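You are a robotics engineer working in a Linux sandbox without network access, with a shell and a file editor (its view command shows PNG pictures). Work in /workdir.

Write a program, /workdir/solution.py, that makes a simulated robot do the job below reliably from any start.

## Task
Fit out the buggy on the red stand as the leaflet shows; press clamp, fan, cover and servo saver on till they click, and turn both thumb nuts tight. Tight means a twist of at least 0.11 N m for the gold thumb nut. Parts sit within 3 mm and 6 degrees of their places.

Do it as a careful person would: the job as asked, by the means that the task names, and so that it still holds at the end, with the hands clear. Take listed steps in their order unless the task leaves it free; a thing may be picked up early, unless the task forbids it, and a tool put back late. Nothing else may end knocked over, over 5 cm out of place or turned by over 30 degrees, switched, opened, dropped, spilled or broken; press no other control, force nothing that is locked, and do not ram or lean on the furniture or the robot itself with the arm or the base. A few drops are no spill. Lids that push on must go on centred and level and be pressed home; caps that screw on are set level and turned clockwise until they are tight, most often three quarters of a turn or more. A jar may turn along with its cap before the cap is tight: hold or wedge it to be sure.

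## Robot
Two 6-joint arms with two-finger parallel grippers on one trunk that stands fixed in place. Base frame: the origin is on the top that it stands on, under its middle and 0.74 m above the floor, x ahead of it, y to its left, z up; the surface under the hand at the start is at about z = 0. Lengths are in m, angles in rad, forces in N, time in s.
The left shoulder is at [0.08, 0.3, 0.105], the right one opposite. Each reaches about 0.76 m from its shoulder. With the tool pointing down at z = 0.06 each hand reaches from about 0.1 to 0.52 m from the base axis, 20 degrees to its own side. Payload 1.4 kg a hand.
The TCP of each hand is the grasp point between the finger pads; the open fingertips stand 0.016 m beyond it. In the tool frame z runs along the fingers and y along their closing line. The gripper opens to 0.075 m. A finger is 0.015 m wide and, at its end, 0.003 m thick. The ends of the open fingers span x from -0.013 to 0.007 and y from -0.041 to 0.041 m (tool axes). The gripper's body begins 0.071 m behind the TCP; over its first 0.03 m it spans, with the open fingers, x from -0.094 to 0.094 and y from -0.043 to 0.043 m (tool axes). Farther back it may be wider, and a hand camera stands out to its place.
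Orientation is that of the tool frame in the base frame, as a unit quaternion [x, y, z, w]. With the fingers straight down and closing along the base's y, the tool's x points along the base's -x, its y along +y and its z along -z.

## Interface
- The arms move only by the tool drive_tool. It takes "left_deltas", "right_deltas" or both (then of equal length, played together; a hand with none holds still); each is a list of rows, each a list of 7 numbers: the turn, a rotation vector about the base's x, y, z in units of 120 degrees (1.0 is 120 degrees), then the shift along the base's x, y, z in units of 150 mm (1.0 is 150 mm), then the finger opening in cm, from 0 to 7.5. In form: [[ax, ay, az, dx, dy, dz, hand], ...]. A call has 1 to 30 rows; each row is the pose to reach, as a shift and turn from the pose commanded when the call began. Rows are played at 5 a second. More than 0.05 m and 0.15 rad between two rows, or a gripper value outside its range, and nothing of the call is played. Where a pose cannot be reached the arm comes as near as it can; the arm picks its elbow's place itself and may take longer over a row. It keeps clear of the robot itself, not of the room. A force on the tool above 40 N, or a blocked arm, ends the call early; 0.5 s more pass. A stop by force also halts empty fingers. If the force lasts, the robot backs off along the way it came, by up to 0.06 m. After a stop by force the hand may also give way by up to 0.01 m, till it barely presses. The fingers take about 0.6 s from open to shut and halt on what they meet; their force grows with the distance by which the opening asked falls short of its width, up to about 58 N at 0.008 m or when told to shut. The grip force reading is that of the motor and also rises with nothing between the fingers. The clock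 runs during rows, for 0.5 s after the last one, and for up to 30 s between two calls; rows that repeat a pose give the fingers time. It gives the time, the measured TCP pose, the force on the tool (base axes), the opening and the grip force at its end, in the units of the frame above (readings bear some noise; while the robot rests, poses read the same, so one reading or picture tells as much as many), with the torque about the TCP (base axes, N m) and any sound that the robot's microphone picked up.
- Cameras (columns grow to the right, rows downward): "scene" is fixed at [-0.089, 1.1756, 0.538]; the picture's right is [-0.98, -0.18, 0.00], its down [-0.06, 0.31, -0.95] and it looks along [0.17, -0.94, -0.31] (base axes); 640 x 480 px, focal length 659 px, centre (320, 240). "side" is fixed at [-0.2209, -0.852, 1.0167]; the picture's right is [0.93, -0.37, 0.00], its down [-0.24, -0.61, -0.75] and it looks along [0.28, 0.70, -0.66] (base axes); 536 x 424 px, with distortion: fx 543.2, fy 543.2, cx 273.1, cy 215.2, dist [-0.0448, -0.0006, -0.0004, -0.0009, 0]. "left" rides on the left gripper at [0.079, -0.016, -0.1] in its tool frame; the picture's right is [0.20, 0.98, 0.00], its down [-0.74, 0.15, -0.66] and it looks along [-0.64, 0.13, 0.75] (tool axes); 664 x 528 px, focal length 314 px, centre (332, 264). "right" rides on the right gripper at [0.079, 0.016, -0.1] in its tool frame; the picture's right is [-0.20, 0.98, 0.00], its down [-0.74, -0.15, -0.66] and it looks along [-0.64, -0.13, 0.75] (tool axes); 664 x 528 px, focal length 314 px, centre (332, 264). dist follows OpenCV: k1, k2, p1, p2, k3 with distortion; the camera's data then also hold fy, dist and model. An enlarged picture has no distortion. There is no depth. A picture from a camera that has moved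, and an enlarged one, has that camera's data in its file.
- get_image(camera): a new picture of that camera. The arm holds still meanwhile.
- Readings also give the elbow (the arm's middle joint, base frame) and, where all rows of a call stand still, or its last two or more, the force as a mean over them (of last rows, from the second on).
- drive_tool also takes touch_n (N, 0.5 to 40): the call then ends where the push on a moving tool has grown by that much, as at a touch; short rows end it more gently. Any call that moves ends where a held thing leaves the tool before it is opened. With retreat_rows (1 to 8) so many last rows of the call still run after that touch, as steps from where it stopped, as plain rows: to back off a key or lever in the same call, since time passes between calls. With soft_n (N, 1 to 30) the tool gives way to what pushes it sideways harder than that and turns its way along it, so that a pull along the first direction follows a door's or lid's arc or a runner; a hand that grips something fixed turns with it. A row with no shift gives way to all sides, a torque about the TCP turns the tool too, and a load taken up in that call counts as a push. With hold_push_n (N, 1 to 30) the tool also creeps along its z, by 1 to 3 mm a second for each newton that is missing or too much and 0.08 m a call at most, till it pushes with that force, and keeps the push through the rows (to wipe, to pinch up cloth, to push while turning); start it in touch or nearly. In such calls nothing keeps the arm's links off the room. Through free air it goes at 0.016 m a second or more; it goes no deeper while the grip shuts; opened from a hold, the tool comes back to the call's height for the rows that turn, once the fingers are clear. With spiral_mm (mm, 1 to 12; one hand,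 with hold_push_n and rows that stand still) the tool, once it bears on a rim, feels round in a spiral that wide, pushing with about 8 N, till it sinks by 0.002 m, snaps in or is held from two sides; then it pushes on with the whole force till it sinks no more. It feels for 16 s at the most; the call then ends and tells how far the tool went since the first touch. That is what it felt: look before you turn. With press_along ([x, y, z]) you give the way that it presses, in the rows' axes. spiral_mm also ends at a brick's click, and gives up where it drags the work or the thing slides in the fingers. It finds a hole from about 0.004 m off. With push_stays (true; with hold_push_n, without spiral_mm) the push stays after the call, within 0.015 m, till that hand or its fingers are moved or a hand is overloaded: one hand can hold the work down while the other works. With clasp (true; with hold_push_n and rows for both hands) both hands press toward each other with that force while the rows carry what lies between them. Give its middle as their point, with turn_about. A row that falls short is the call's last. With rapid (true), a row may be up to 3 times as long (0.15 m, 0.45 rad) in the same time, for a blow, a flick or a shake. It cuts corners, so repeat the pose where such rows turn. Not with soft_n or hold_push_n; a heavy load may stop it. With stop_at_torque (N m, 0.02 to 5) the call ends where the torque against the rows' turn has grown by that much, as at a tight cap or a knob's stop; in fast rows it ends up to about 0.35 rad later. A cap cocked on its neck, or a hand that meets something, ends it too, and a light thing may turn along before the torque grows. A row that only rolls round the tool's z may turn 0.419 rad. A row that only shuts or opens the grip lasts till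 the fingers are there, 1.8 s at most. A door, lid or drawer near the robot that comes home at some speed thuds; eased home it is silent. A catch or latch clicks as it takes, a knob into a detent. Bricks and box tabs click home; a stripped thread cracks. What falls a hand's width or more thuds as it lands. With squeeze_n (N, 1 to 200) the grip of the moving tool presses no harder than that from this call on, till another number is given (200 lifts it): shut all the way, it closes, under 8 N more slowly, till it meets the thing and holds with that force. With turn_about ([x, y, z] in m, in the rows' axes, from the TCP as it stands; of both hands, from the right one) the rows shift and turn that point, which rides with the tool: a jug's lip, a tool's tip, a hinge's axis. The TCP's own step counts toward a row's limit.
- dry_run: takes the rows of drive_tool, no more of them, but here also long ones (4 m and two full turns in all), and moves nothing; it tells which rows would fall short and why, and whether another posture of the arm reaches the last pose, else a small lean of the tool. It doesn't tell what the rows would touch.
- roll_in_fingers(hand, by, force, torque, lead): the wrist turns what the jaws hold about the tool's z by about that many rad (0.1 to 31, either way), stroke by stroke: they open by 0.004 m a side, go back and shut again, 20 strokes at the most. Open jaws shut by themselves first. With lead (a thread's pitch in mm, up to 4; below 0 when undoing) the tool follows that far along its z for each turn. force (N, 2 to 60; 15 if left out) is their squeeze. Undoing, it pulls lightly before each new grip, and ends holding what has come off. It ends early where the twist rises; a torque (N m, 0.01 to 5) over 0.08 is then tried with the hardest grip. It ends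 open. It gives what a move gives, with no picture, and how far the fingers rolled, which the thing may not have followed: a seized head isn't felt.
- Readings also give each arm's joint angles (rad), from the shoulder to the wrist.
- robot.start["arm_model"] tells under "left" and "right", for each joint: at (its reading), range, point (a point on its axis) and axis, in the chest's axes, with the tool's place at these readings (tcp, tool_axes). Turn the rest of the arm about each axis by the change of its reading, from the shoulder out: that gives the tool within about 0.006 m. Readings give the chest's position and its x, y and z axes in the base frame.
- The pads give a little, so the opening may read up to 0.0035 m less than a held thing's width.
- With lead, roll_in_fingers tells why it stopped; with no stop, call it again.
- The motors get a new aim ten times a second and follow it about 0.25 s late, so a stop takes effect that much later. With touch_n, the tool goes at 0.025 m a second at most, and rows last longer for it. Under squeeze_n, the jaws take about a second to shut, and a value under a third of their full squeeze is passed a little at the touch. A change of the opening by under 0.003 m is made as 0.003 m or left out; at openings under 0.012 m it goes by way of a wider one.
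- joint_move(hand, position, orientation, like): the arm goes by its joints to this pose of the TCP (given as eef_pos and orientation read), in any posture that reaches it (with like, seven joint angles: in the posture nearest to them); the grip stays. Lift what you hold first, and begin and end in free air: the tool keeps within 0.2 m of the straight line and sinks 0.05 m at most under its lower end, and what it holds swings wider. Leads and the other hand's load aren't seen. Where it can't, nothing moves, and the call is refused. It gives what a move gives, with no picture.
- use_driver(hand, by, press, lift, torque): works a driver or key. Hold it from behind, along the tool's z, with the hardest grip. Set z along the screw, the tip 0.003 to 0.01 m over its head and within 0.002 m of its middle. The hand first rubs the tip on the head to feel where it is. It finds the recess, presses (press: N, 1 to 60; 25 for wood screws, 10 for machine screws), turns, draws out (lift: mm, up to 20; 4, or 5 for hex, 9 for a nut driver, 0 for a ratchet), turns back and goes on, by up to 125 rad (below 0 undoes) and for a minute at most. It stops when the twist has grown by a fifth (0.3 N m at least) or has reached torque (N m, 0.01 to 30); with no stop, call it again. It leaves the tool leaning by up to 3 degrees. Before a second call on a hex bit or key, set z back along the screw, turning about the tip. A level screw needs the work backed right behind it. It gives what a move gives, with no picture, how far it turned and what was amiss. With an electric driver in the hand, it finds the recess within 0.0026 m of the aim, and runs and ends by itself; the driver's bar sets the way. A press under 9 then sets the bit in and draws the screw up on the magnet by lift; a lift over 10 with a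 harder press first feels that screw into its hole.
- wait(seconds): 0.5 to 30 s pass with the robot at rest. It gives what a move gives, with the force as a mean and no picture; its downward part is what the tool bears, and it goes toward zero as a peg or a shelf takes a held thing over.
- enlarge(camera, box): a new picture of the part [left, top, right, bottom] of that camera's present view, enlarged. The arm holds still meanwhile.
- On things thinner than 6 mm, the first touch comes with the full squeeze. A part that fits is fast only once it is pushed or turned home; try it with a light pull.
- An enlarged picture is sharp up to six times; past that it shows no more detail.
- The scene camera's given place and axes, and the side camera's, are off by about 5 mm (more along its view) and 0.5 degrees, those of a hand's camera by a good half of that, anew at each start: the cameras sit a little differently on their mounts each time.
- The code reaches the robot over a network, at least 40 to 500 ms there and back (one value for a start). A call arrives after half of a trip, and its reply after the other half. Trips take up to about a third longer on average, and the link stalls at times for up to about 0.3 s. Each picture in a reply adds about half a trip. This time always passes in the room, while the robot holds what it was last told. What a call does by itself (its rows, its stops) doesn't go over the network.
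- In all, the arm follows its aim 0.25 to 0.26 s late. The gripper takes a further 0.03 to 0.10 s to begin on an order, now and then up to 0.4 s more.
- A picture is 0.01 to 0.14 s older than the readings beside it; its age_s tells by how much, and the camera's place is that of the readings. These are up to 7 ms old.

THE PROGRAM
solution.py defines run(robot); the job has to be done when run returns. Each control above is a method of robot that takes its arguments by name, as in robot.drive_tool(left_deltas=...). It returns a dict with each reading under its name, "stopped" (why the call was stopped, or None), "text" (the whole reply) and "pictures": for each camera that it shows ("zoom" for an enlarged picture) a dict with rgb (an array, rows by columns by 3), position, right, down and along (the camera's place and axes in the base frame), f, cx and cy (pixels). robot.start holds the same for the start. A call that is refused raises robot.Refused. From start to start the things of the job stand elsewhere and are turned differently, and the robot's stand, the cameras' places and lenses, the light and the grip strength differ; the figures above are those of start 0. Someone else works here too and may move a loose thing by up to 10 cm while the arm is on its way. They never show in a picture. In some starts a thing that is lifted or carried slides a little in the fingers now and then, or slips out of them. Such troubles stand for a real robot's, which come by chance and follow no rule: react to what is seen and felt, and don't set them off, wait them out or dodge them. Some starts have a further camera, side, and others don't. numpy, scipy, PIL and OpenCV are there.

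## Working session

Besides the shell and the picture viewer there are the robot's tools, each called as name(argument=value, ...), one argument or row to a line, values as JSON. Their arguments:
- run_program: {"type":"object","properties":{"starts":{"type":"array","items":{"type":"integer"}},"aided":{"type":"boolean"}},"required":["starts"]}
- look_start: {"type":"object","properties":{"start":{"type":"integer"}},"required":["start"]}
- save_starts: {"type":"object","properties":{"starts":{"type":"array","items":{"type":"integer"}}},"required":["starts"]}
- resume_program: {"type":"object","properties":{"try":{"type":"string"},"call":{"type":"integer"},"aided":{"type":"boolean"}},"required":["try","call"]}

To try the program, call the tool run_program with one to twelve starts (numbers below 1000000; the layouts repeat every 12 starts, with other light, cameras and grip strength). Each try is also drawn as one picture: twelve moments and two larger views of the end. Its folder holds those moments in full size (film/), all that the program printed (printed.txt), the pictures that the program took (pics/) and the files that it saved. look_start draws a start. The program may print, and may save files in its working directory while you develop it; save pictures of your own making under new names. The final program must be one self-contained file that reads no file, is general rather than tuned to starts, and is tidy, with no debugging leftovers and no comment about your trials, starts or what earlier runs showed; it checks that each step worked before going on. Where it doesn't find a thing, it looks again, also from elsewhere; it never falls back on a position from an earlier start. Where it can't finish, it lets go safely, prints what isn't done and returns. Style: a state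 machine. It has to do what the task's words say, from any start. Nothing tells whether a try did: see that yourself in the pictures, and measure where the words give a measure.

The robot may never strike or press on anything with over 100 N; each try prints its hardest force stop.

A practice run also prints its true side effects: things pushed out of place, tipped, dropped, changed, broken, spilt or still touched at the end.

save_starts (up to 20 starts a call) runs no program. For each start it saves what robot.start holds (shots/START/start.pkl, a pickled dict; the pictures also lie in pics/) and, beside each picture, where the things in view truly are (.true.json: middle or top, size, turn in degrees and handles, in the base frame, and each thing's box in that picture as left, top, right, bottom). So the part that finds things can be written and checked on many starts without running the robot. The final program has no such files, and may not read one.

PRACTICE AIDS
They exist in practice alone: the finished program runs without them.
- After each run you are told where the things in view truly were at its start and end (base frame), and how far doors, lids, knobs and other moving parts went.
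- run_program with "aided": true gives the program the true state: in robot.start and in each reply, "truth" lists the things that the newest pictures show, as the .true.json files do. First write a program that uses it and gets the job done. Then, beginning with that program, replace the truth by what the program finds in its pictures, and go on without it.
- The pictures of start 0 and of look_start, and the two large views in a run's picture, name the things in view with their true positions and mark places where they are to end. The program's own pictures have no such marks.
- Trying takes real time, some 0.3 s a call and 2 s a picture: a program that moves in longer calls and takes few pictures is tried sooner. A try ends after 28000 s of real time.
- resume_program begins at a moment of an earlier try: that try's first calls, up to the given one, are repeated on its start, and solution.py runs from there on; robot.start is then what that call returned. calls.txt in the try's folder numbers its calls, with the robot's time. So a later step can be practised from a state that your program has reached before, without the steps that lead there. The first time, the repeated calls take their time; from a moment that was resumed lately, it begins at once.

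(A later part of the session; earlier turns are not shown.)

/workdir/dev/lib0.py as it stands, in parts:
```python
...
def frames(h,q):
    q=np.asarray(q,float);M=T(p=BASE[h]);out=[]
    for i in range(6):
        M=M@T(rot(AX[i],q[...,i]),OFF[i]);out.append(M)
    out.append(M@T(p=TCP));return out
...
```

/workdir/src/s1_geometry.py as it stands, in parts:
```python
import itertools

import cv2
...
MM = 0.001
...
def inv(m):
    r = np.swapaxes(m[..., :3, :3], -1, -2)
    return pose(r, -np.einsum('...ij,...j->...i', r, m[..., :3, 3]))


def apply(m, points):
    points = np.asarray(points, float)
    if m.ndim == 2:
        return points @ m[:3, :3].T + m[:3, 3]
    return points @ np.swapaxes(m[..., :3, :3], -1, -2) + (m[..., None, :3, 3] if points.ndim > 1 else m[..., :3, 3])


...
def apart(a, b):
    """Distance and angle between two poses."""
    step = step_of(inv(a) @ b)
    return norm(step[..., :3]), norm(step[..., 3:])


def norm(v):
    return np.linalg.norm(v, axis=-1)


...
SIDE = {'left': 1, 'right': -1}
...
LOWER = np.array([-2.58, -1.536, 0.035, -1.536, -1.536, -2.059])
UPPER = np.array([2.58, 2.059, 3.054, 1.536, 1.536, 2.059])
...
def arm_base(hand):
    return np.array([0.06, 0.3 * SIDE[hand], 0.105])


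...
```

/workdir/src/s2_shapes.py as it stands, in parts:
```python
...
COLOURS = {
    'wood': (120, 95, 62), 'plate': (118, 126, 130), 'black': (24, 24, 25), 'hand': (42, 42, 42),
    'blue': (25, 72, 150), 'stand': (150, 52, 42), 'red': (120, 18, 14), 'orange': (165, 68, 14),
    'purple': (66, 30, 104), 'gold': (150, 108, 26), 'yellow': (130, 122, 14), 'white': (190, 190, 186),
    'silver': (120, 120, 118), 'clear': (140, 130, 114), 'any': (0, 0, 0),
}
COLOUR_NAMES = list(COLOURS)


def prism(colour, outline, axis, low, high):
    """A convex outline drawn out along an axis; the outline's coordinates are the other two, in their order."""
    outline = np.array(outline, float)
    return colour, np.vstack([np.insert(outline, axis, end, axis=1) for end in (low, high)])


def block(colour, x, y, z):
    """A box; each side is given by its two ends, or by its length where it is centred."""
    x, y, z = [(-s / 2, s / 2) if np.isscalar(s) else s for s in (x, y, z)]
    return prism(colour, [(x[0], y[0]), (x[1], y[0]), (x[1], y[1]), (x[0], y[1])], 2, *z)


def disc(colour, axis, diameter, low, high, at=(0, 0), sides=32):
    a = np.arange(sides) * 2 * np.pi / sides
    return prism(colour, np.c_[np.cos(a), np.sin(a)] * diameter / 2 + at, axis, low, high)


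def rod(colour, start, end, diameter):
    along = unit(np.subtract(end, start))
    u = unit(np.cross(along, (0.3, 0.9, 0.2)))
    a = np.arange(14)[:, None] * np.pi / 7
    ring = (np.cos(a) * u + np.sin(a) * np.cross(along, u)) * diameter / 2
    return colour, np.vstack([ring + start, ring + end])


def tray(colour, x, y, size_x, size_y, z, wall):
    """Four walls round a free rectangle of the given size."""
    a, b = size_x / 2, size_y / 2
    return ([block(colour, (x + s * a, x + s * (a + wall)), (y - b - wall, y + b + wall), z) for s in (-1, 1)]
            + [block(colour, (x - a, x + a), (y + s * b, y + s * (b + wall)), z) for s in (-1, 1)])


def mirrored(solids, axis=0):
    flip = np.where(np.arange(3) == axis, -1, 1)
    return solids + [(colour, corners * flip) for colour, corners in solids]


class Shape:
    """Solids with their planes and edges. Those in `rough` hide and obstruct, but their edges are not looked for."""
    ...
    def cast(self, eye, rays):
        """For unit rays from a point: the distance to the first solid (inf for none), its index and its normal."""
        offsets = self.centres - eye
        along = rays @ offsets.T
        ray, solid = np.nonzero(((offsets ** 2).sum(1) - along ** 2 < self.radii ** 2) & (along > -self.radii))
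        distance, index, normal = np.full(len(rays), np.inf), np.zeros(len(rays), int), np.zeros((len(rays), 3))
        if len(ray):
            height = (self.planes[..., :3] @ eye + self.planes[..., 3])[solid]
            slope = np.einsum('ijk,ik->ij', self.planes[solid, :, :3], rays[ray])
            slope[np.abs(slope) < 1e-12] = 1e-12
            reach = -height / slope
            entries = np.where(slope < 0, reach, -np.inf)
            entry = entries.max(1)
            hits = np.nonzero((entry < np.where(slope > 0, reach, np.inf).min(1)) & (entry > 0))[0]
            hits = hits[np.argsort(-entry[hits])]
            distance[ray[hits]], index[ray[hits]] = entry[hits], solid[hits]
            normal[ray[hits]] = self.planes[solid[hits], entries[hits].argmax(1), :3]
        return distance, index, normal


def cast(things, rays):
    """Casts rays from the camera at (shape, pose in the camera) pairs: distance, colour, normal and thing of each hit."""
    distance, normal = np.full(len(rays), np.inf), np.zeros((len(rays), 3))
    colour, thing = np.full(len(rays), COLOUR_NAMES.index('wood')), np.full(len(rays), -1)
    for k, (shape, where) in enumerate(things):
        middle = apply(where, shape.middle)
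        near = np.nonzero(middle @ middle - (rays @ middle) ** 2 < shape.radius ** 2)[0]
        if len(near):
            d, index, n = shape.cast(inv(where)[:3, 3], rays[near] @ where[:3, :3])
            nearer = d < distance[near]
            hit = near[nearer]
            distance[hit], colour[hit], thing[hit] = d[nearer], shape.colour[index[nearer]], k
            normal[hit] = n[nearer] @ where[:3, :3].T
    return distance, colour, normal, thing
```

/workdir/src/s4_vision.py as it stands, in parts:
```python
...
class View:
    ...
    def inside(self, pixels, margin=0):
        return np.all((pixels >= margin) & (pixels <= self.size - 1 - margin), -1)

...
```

View /workdir/pics/a.png

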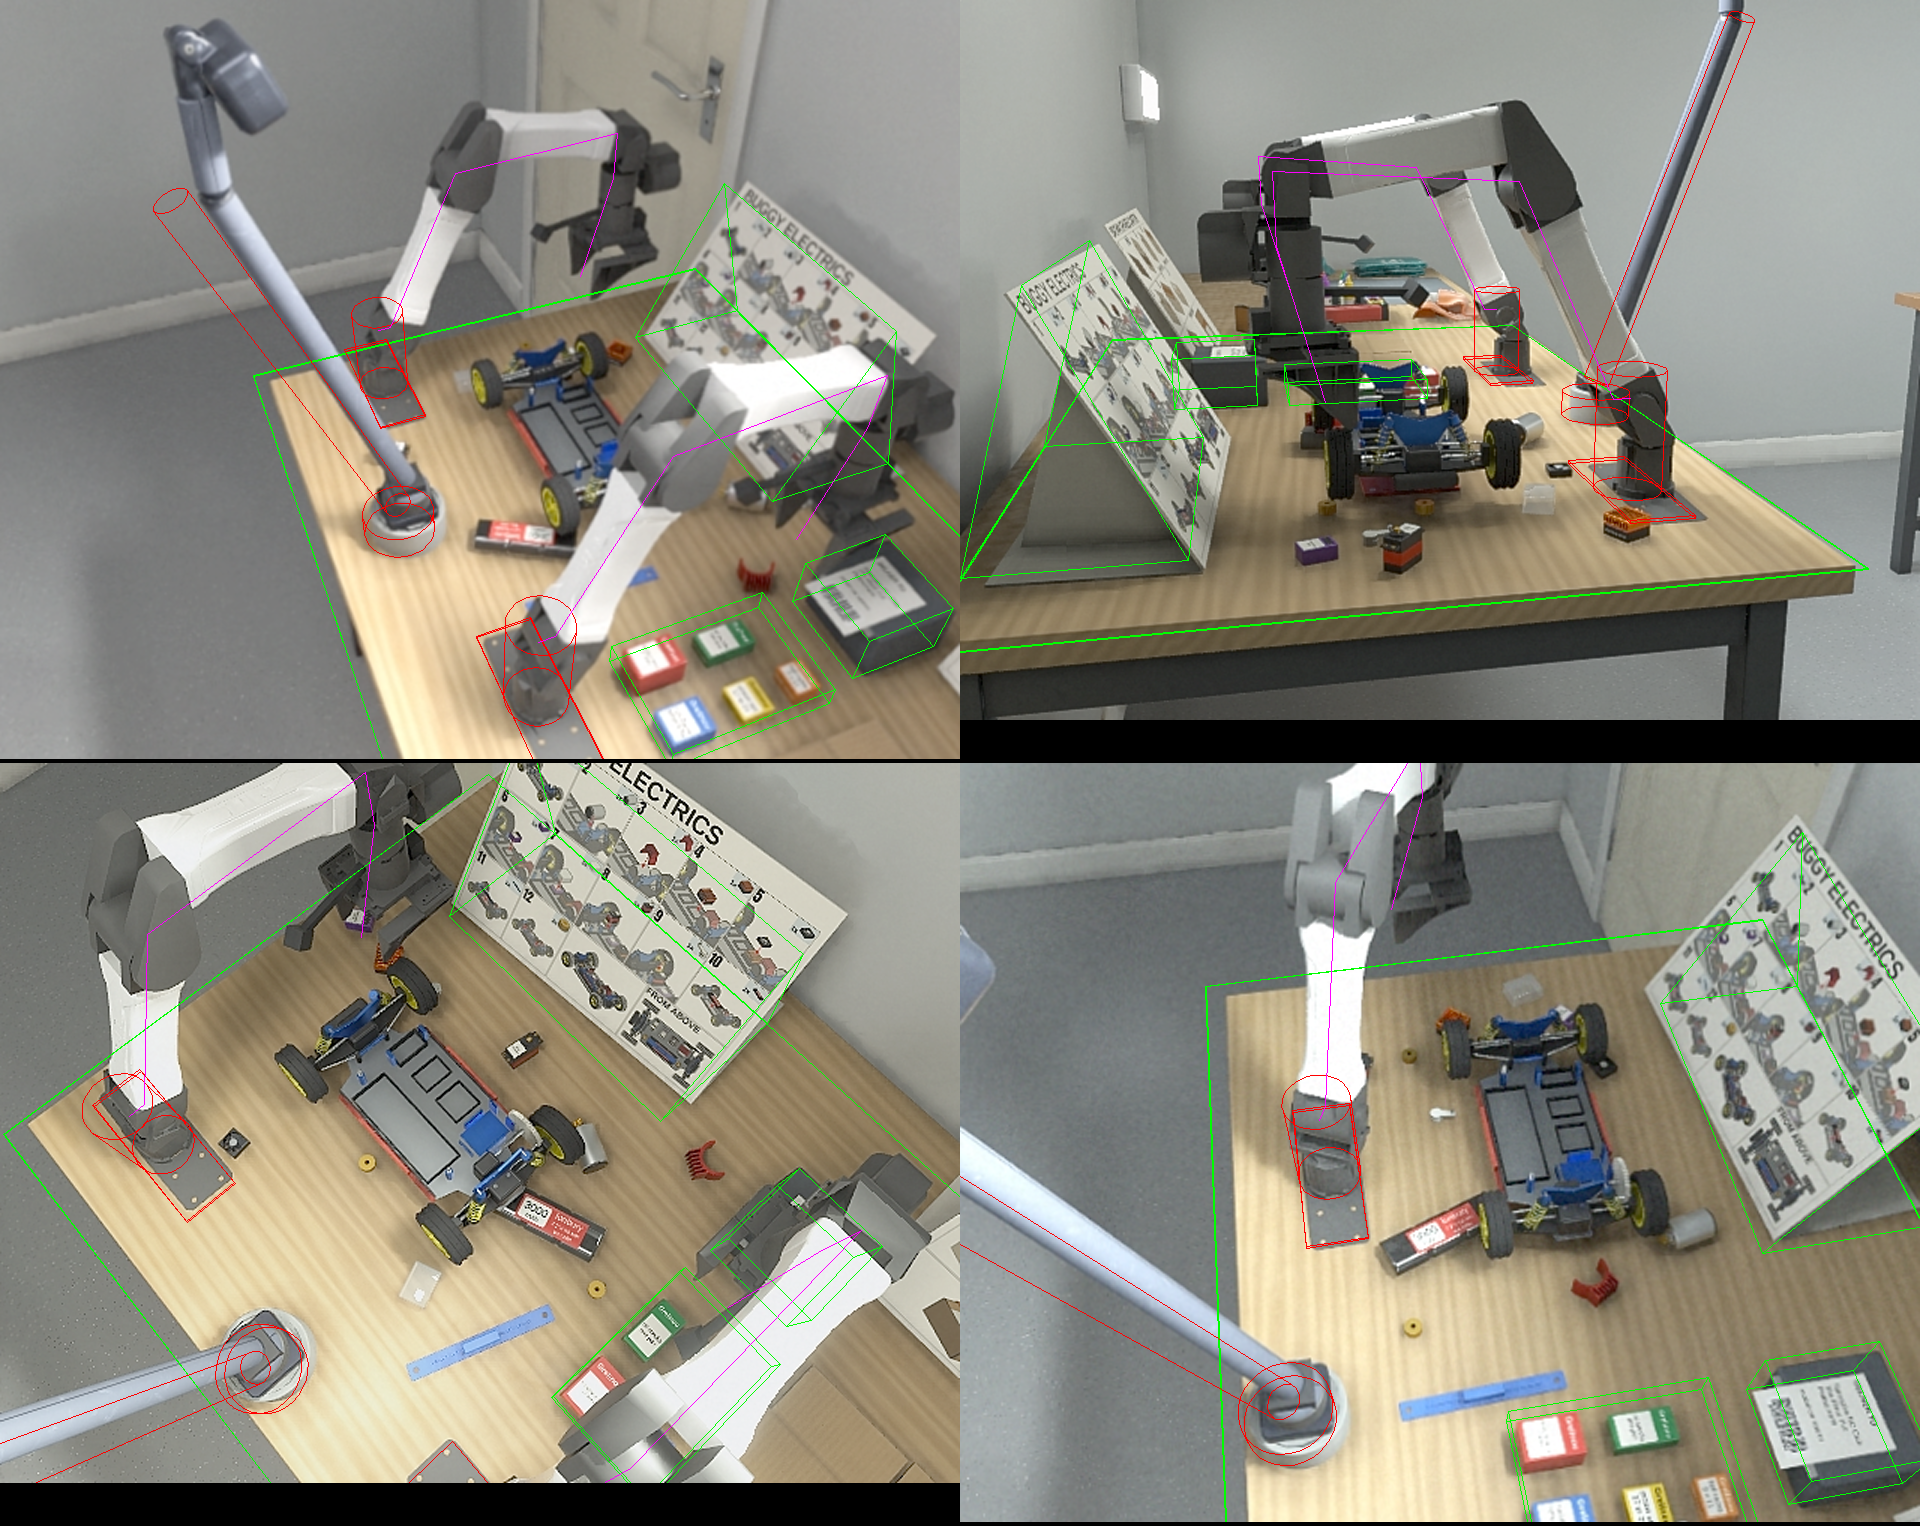

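```bash
cd /workdir; python - <<'EOF'
s=open('src/s2_shapes.py').read()
s=s.replace('''        return distance, index, normal


def cast(''','''        return distance, index, normal

    @functools.cached_property
    def field(self):
        """Distances to the shape on a grid: its origin, its step and the values."""
        step = max(1.5 * MM, self.radius / 100)
        origin = self.low - FIELD_REACH
        axes = [np.arange(a, b + FIELD_REACH + step, step, dtype=np.float32) for a, b in zip(origin, self.high)]
        values = np.full([len(a) for a in axes], FIELD_REACH, np.float32)
        for corners, planes in zip(self.solids, self.planes):
            low, high = corners.min(0), corners.max(0)
            part = tuple(slice(*np.searchsorted(a, (u - FIELD_REACH, v + FIELD_REACH))) for a, u, v in zip(axes, low, high))
            grid = np.ix_(*[a[s] for a, s in zip(axes, part)])
            box = np.sqrt(sum(np.float32(np.maximum(np.maximum(u - g, g - v), 0)) ** 2 for g, u, v in zip(grid, low, high)))
            distance = np.where(box > 0, box, np.float32(-1))
            for a, b, c, d in np.float32(np.unique(planes, axis=0)):
                np.maximum(distance, a * grid[0] + b * grid[1] + (c * grid[2] + d), out=distance)
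            np.minimum(values[part], distance, out=values[part])
        return origin, step, values

    def distance(self, points):
        """Distance of points in the shape's frame from it, up to FIELD_REACH; below zero inside."""
        origin, step, values = self.field
        return ndimage.map_coordinates(values, ((points - origin) / step).T, order=1, cval=FIELD_REACH)

    def surface(self, spacing):
        """Points all over the outside, with their normals and colours."""
        found = []
        for corners, colour in zip(self.solids, self.colour):
            hull = ConvexHull(corners)
            for (a, b, c), plane in zip(corners[hull.simplices], hull.equations):
                n = int(max(norm(b - a), norm(c - a), norm(c - b)) / spacing * 1.5) + 1
                u, v = np.array([(i, j) for i in range(n + 1) for j in range(n + 1 - i)]).T[..., None] / n
                points = a + u * (b - a) + v * (c - a)
                found.append(np.c_[points, np.tile(np.r_[plane[:3], colour], (len(points), 1))])
        found = np.vstack(found)
        probes = found[:, :3] + 0.1 * MM * found[:, 3:6]
        for planes in self.planes:
            outside = (probes @ planes[:, :3].T + planes[:, 3]).max(1) > 0
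            found, probes = found[outside], probes[outside]
        cells = np.c_[np.floor(found[:, :3] / spacing), np.rint(found[:, 3:6] * 0.8), found[:, 6]]
        order = np.argsort(norm(found[:, :3] / spacing - cells[:, :3] - 0.5))
        found = found[order[np.unique(cells[order], axis=0, return_index=True)[1]]]
        return found[:, :3], found[:, 3:6], found[:, 6].astype(int)


def cast(''')
s=s.replace("COLOUR_NAMES = list(COLOURS)\n","COLOUR_NAMES = list(COLOURS)\nFIELD_REACH = 0.07\n")
open('src/s2_shapes.py','w').write(s)
s=open('src/s1_geometry.py').read()
s=s.replace("import itertools\n","import functools\nimport itertools\n")
open('src/s1_geometry.py','w').write(s)
EOF
cat > src/s3_models.py <<'EOF'
from s2_shapes import *  # DEV

# ----------------------------------------------------------------------------------------------------------------------
# The buggy on its stand and what stands round it, in the buggy's frame: the origin lies on the table midway between the
# axles, y points to the nose and z up
# ----------------------------------------------------------------------------------------------------------------------
DECK = 43.0


def buggy_shape():
    deck = [
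        *tray('black', -36, 0, 48.2, 136.2, (DECK, 50), 2), *tray('black', 32, -17, 35.2, 35.2, (DECK, 47.5), 2),
        *tray('black', 32, 31, 37.2, 25.2, (DECK, 47.5), 2), *tray('black', 32, 76, 41.2, 21.2, (DECK, 51.6), 2),
        block('blue', (6.2, 53.6), (-85.8, -50.2), (DECK, 44.5)), block('blue', (-0.9, 0.7), (-79.7, -56.3), (DECK, 53.5)),
        block('black', (63.5, 65.8), (-43.5, 87.6), (DECK, 48)), block('black', (-65.9, -63.5), 175.2, (DECK, 48)),
    ]
    for s in (-1, 1):
        deck += [
            disc('blue', 2, 8.2, DECK, 66.5, (-36, 80 * s), 16), disc('white', 2, 5, 66.5, 78, (-36, 80 * s), 16),
            block('blue', (16.3, 43.8), (-68 + 18.6 * s, -68 + 21.8 * s), (DECK, 59.4)),
            block('blue', (55.6, 58.2), (-68 + 8.4 * s, -68 + 20.6 * s), (DECK, 69.4)),
            block('blue', (32 + 22.8 * s, 32 + 27.7 * s), (70.3, 81.7), (DECK, 67.6)),
        ]
    body = [
        prism('plate', [(a * x, b * y) for x, y in ((65.8, 89.7), (40, 98)) for a in (-1, 1) for b in (-1, 1)], 2, 40, DECK),
        *mirrored([prism('plate', [(a * x, y) for x, y in ((40, 98), (32.2, 118), (20, 149.6)) for a in (-1, 1)], 2, 40, DECK)], 1),
        block('stand', 139.6, 175, (32, 40)), *mirrored([block('stand', (66, 71), 90, (40, 48.1))]),
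        block('black', 41, (113.8, 149), (DECK, 70.2)), block('black', 43.4, (-113.4, -147), (DECK, 76)),
        block('black', 24.8, (-113.4, -95), (DECK, 78.7)), block('black', 71, (147, 167.4), (40.5, 50.5)),
        disc('white', 0, 55.3, 66, 70.3, (-101, 62.5)),
    ]
    side = [disc('black', 0, 70.4, 74.4, 99, (y, 62)) for y in (-130, 130)] + [disc('black', 2, 6, DECK, 61.6, (22, 104), 12)]
    side += [prism('blue', [(0, z), (16.7, z), (37.9, 106.2), (35.3, 111.6), (0, 101.1)], 1, y, y + 3)
             for y, z in ((131.7, 70.2), (-125.4, 76))]
    side += mirrored([prism('black', [(20, 113.2), (20, 146.8), (64.5, 140), (64.5, 120)], 2, DECK, 47.5),
                      block('black', (64.5, 74), (123.8, 136.2), (DECK, 72.5))], 1)
    rods = [rod('any', (36, y, 106), (55, y, 50), 17) for y in (141, -134)] + [rod('any', (22, 104, 55), (72, 118, 55), 3)]
    rods += [rod('any', (20, y, z), (72, y, z), 4) for y in (130, -130) for z in (58, 70)]
    rods = mirrored(rods) + [rod('any', (13, -101, 63), (66, -101, 63), 4), rod('any', (-22, 104, 55), (22, 104, 55), 4)]
    return Shape(deck + body + mirrored(side), rods)


BUGGY = buggy_shape()
FURNITURE = Shape([], [
    ('any', np.array([(230, 228, 0), (253, -218, 0), (350, 225, 282), (373, -218, 282), (440, 230, 0), (440, -218, 0)])),
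    prism('any', [(225, 0), (350, 300), (440, 0)], 1, -950, -490),
    block('any', (440, 460), (-950, 600), (0, 600)),
    block('any', (143, 269), (-466, -340), (0, 77)),
    block('any', (-108, 96), (-480, -340), (0, 32)),
])
TABLE = (-0.38, 0.33)

# ----------------------------------------------------------------------------------------------------------------------
# The robot's own shape
# ----------------------------------------------------------------------------------------------------------------------
MAST = Shape([], [disc('any', 2, 104, 0, 40), disc('any', 2, 76, 40, 75), rod('any', (0, 0, 50), (-172, 0, 555), 44)])
ARM_FOOT = Shape([], [block('any', 74, 202, (0, 4)), disc('any', 2, 76, 0, 70)])
FINGERTIP = 0.016
FINGER_SECTIONS = ((16, -5, 6, 0, 3.1), (-10.6, -29.9, 6.3, 1.3, 7.7), (-53.4, -64.8, 6.8, 3.3, 25.2), (-60, -90, 6.9, 3.6, 25.2))


def finger_solids(gap):
    """One finger in the tool's frame; each section gives z, the span in x and the span outward from the closing plane."""
    rings = [[(x, gap / 2 + y, z) for x in (back, front) for y in (inner, outer)]
             for z, back, front, inner, outer in FINGER_SECTIONS]
    return [('hand', np.array(a + b)) for a, b in zip(rings, rings[1:])]


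@functools.lru_cache(maxsize=40)
def hand_shape(gap):
    """The gripper as its camera sees it, with the fingers `gap` mm apart."""
    body = [block('any', (-94, 9), gap + 50, (-71, -60.1)), block('any', (-94, 9), 90, (-95, -71))]
    return Shape(mirrored(finger_solids(gap), 1), body)


def beads(start, end, radius):
    """Spheres (x, y, z, radius) along a line, from mm to m."""
    count = int(norm(np.subtract(end, start)) / radius) + 2
    return np.c_[np.linspace(start, end, count), np.full(count, radius)] * MM


def finger_points():
    finger = Shape(finger_solids(0) + [block('hand', (-94, 9), (0, 25), (-71, -60))])
    fine, coarse = finger.surface(3 * MM)[0], finger.surface(9 * MM)[0]
    points = np.vstack([fine[fine[:, 2] > -0.004], coarse[coarse[:, 2] <= -0.004], finger.corners])
    return points[np.unique(np.rint(points / (2 * MM)), axis=0, return_index=True)[1]]


FINGER_POINTS = finger_points()
LINK_SPHERES = (
    (1, beads((0, 0, 40), (0, 0, 264), 38)),
    (2, np.vstack([beads((0, 0, 0), (-55, 0, 30), 46), beads((-60, 0, 60), (-60, 0, 245), 37)])),
    (3, np.vstack([beads((0, 0, 0), (0, 0, 74), 42), beads((-40, 0, 74), (-62, 0, 74), 42)])),
    (5, beads((0, 0, 20), (0, 0, 62), 32)),
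)


def palm_spheres(hand):
    rows = [beads((-82, y, -84), (-3, y, -84), 15) for y in (-32, -11, 11, 32)]
    y = -16 * SIDE[hand]
    return np.vstack(rows + [beads((-15, y, -124), (66, y, -116), 11), beads((82, y, -106), (86, y, -108), 19)])
EOF
cat > src/s5_planning.py <<'EOF'
from s3_models import *  # DEV
from s4_vision import *  # DEV

# ----------------------------------------------------------------------------------------------------------------------
# Room for the arms
# ----------------------------------------------------------------------------------------------------------------------
def distance_to(things, points, reach=FIELD_REACH):
    """Distance of points from the nearest of some (shape, pose) pairs, up to reach."""
    flat_points = points.reshape(-1, 3)
    distance = np.full(len(flat_points), reach)
    low, high = flat_points.min(0) - reach, flat_points.max(0) + reach
    for shape, where in things:
        middle, half = apply(where, shape.middle), np.abs(where[:3, :3]) @ (shape.high - shape.low) / 2
        if (middle + half < low).any() or (middle - half > high).any():
            continue
        near = np.nonzero(np.abs(flat_points[:, 1] - middle[1]) < half[1] + reach)[0]
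        near = near[(np.abs(flat_points[near] - middle) < half + reach).all(1)]
        if len(near):
            distance[near] = np.minimum(distance[near], shape.distance(apply(inv(where), flat_points[near])))
    return distance.reshape(points.shape[:-1])


def placed(frames, spheres):
    """Spheres given in a frame, for each of a stack of such frames."""
    centres = apply(frames, spheres[:, :3])
    return np.concatenate([centres, np.broadcast_to(spheres[:, 3:], centres.shape[:-1] + (1,))], -1)


def sphere_gap(a, b):
    """The least gap between two sets of spheres, for each of a stack."""
    squares = ((a[..., :3] ** 2).sum(-1)[..., :, None] + (b[..., :3] ** 2).sum(-1)[..., None, :]
               - 2 * a[..., :3] @ np.swapaxes(b[..., :3], -1, -2))
    return (np.sqrt(np.maximum(squares, 0)) - a[..., :, None, 3] - b[..., None, :, 3]).min((-1, -2))


def finger_cloud(gap):
    one = FINGER_POINTS + Y * gap / 2
    return np.vstack([one, one * (1, -1, 1)])


def finger_spheres(gap):
    rows = [((0, 2, 12), (0, 6, -14), 9), ((-14, 4, -2), (-24, 6, -14), 9), ((-4, 10, -28), (-34, 10, -28), 15),
            ((-6, 14, -54), (-80, 14, -60), 20)]
    one = np.vstack([beads(*row) for row in rows]) + (0, gap / 2, 0, 0)
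    return np.vstack([one, one * (1, -1, 1, 1)])


def arm_spheres(hand, frames, gap):
    """Spheres round the links, the palm and the fingers."""
    links = [placed(frames[k], spheres) for k, spheres in LINK_SPHERES]
    return links + [placed(frames[6], palm_spheres(hand)), placed(frames[6], finger_spheres(gap))]


class Space:
    """Tells how much room an arm has in given postures, with its fingers and what they hold."""

    def __init__(self, arm, things, other, gap, load=None):
        self.arm, self.things, self.other, self.gap = arm, things, other, gap
        self.load = None if load is None else np.c_[load, np.zeros(len(load))]

    def room(self, spheres, things=None):
        distance = np.minimum(distance_to(self.things if things is None else things, spheres[..., :3]), spheres[..., 2])
        return (distance - spheres[..., 3]).min(-1)

    def body(self, q):
        """Room round the arm up to the palm; the links are known less well and count as thicker."""
        upper, fore, wrist, neck, palm, fingers = arm_spheres(self.arm.hand, self.arm.frames(q), self.gap)
        links, outer = np.concatenate([fore, wrist, neck], -2), np.concatenate([palm, fingers], -2)
        column = np.array([[*apply(self.arm.base, arm_base(self.arm.hand) - Z * drop), 0.048] for drop in (0, 0.035)])
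        own = np.concatenate([upper, np.broadcast_to(column, upper.shape[:-2] + column.shape)], -2)
        gaps = [self.room(palm), self.room(links) - 0.006, self.room(upper[..., 2:, :]) - 0.006,
                sphere_gap(np.concatenate([neck, outer], -2), own) - 0.004, sphere_gap(outer, fore) - 0.004,
                sphere_gap(np.concatenate([upper, links, outer], -2), self.other) - 0.02]
        return np.min(gaps, 0)

    def fingers(self, tools, gap=None, things=None):
        """Room round the fingers themselves, the table left aside."""
        cloud = finger_cloud(self.gap if gap is None else gap)
        return distance_to(self.things if things is None else things, apply(tools, cloud), 0.02).min(-1)

    def all(self, q):
        """Room for travelling."""
        tools = self.arm.tool(q)
        room = np.minimum(self.body(q), self.room(placed(tools, finger_spheres(self.gap))) + 0.003)
        if self.load is not None:
            load = placed(tools, self.load)
            links = np.concatenate(arm_spheres(self.arm.hand, self.arm.frames(q), 0)[:2], -2)
            room = np.min([room, self.room(load), sphere_gap(load, self.other) - 0.01, sphere_gap(load, links)], 0)
        return room

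    def clear_way(self, a, b, ends, margin):
        """Whether the straight way between two postures is free; near the ends of the trip less room will do."""
        q = np.linspace(a, b, int(joint_span(b - a) / 0.012) + 2)
        need = np.min([np.minimum(margin, room - 0.001 + 0.2 * joint_span(q - end)) for end, room in ends], 0)
        return all((self.all(q[k::4]) >= need[k::4]).all() for k in (2, 0, 1, 3) if len(q) > k)

    def route(self, start, goal, margin=0.022):
        """Postures that lead from start to goal, found by growing a tree from each; None if there is no way."""
        ends = list(zip((start, goal), self.all(np.array([start, goal]))))
        if self.clear_way(start, goal, ends, margin):
            return [start, goal]
        random = np.random.default_rng(0)
        trees = [[[start]], [[goal]]]
        for count in range(900):
            grown, other = trees[count % 2], trees[1 - count % 2]
            centre = (start, goal)[count % 2] if count % 3 else start + random.random() * (goal - start)
            aim = centre + (0, -0.25, -0.1, 0, 0, 0) + random.normal(size=6) * random.uniform(0.05, 0.3 + count / 600)
            aim = np.clip(aim, LOWER + 0.02, UPPER - 0.02)
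            branch = min(grown, key=lambda path: joint_span(path[-1] - aim))
            if self.all(aim[None])[0] < margin or not self.clear_way(branch[-1], aim, ends, margin):
                continue
            grown.append(branch + [aim])
            for path in sorted(other, key=lambda path: joint_span(path[-1] - aim))[:2]:
                if self.clear_way(aim, path[-1], ends, margin):
                    way = grown[-1] + path[::-1]
                    return self.shortened(way[::-1] if count % 2 else way, ends, margin)
        return None

    def shortened(self, way, ends, margin):
        short = [way[0]]
        while len(way) > 1:
            k = next(k for k in range(len(way) - 1, 0, -1) if k == 1 or self.clear_way(way[0], way[k], ends, margin))
            way = way[k:]
            short.append(way[0])
        return short


def joint_span(change):
    """About how far the hand travels for a change of the joints."""
    return norm(change * (0.45, 0.45, 0.35, 0.27, 0.18, 0.12))
EOF
```

```text
(no output)
```

```bash
cd /workdir; ls -la src; cat dev/e1.py; python - <<'EOF'
import sys,time;sys.path[:0]=['src','dev']
t=time.time()
from s5_planning import *
print('import',time.time()-t,len(FINGER_POINTS))
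for s in (BUGGY,FURNITURE,MAST,ARM_FOOT):
    t=time.time();print(s.field[1],s.field[2].shape,round(time.time()-t,2))
print(BUGGY.distance(np.array([[-.036,0,.05],[0,0,.02],[0,.19,.045]])))
EOF
```

```text
total 56
drwxr-xr-x 2 agent agent 4096 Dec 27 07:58 .
drwxr-xr-x 8 agent agent 4096 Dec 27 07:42 ..
-rw-r--r-- 1 agent agent 5741 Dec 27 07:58 s1_geometry.py
-rw-r--r-- 1 agent agent 8903 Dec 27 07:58 s2_shapes.py
-rw-r--r-- 1 agent agent 5777 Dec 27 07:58 s3_models.py
-rw-r--r-- 1 agent agent 9763 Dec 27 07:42 s4_vision.py
-rw-r--r-- 1 agent agent 6941 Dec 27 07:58 s5_planning.py
from t2 import *
MASS=[(0.12,(0,0,0)),(1.24,(0,0,.132)),(.85,(-.054,0,.122)),(.46,(0,0,.055)),(.35,(0,0,0.0)),(.55,(0.005,0,.07))]
def grav(h,q):
    F=link_frames(h,q);com=[apply(F[i],np.array(MASS[i][1])) for i in range(6)]
    return np.array([sum(np.cross(com[k]-F[i][:3,3],[0,0,-9.81*MASS[k][0]])@F[i][:3,JOINT_AXES[i]] for k in range(i,6)) for i in range(6)])
if __name__=='__main__':
    P,W=pickle.load(open('dev/c4.pkl','rb'));W=dict(W);B=flat(.32,.045)
    np.set_printoptions(precision=1,suppress=True,linewidth=190,formatter={'float':lambda x:f'{x:6.1f}'})
    for s in shots('runs/004_start3'):
        if s['n'] not in W: continue
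        h=s['cam'];q=readq(s['last'],h);qt,_=inverse(h,B@inv(W[s['n']])@inv(camera_mount(h)));qc,_=inverse(h,s['cmd'][h])
        print(h[0],(qt-q)*1000,'g',grav(h,q),'lag',(qc-q)*1000)
import 0.875715970993042 433
0.0019812735803013174 (172, 240, 115) 0.82
0.008782260529043762 (82, 194, 86) 0.01
0.0031090458403422905 (125, 80, 227) 0.06
0.0015 (146, 229, 141) 0.16
[0.00699999 0.01200001 0.02259994]
```

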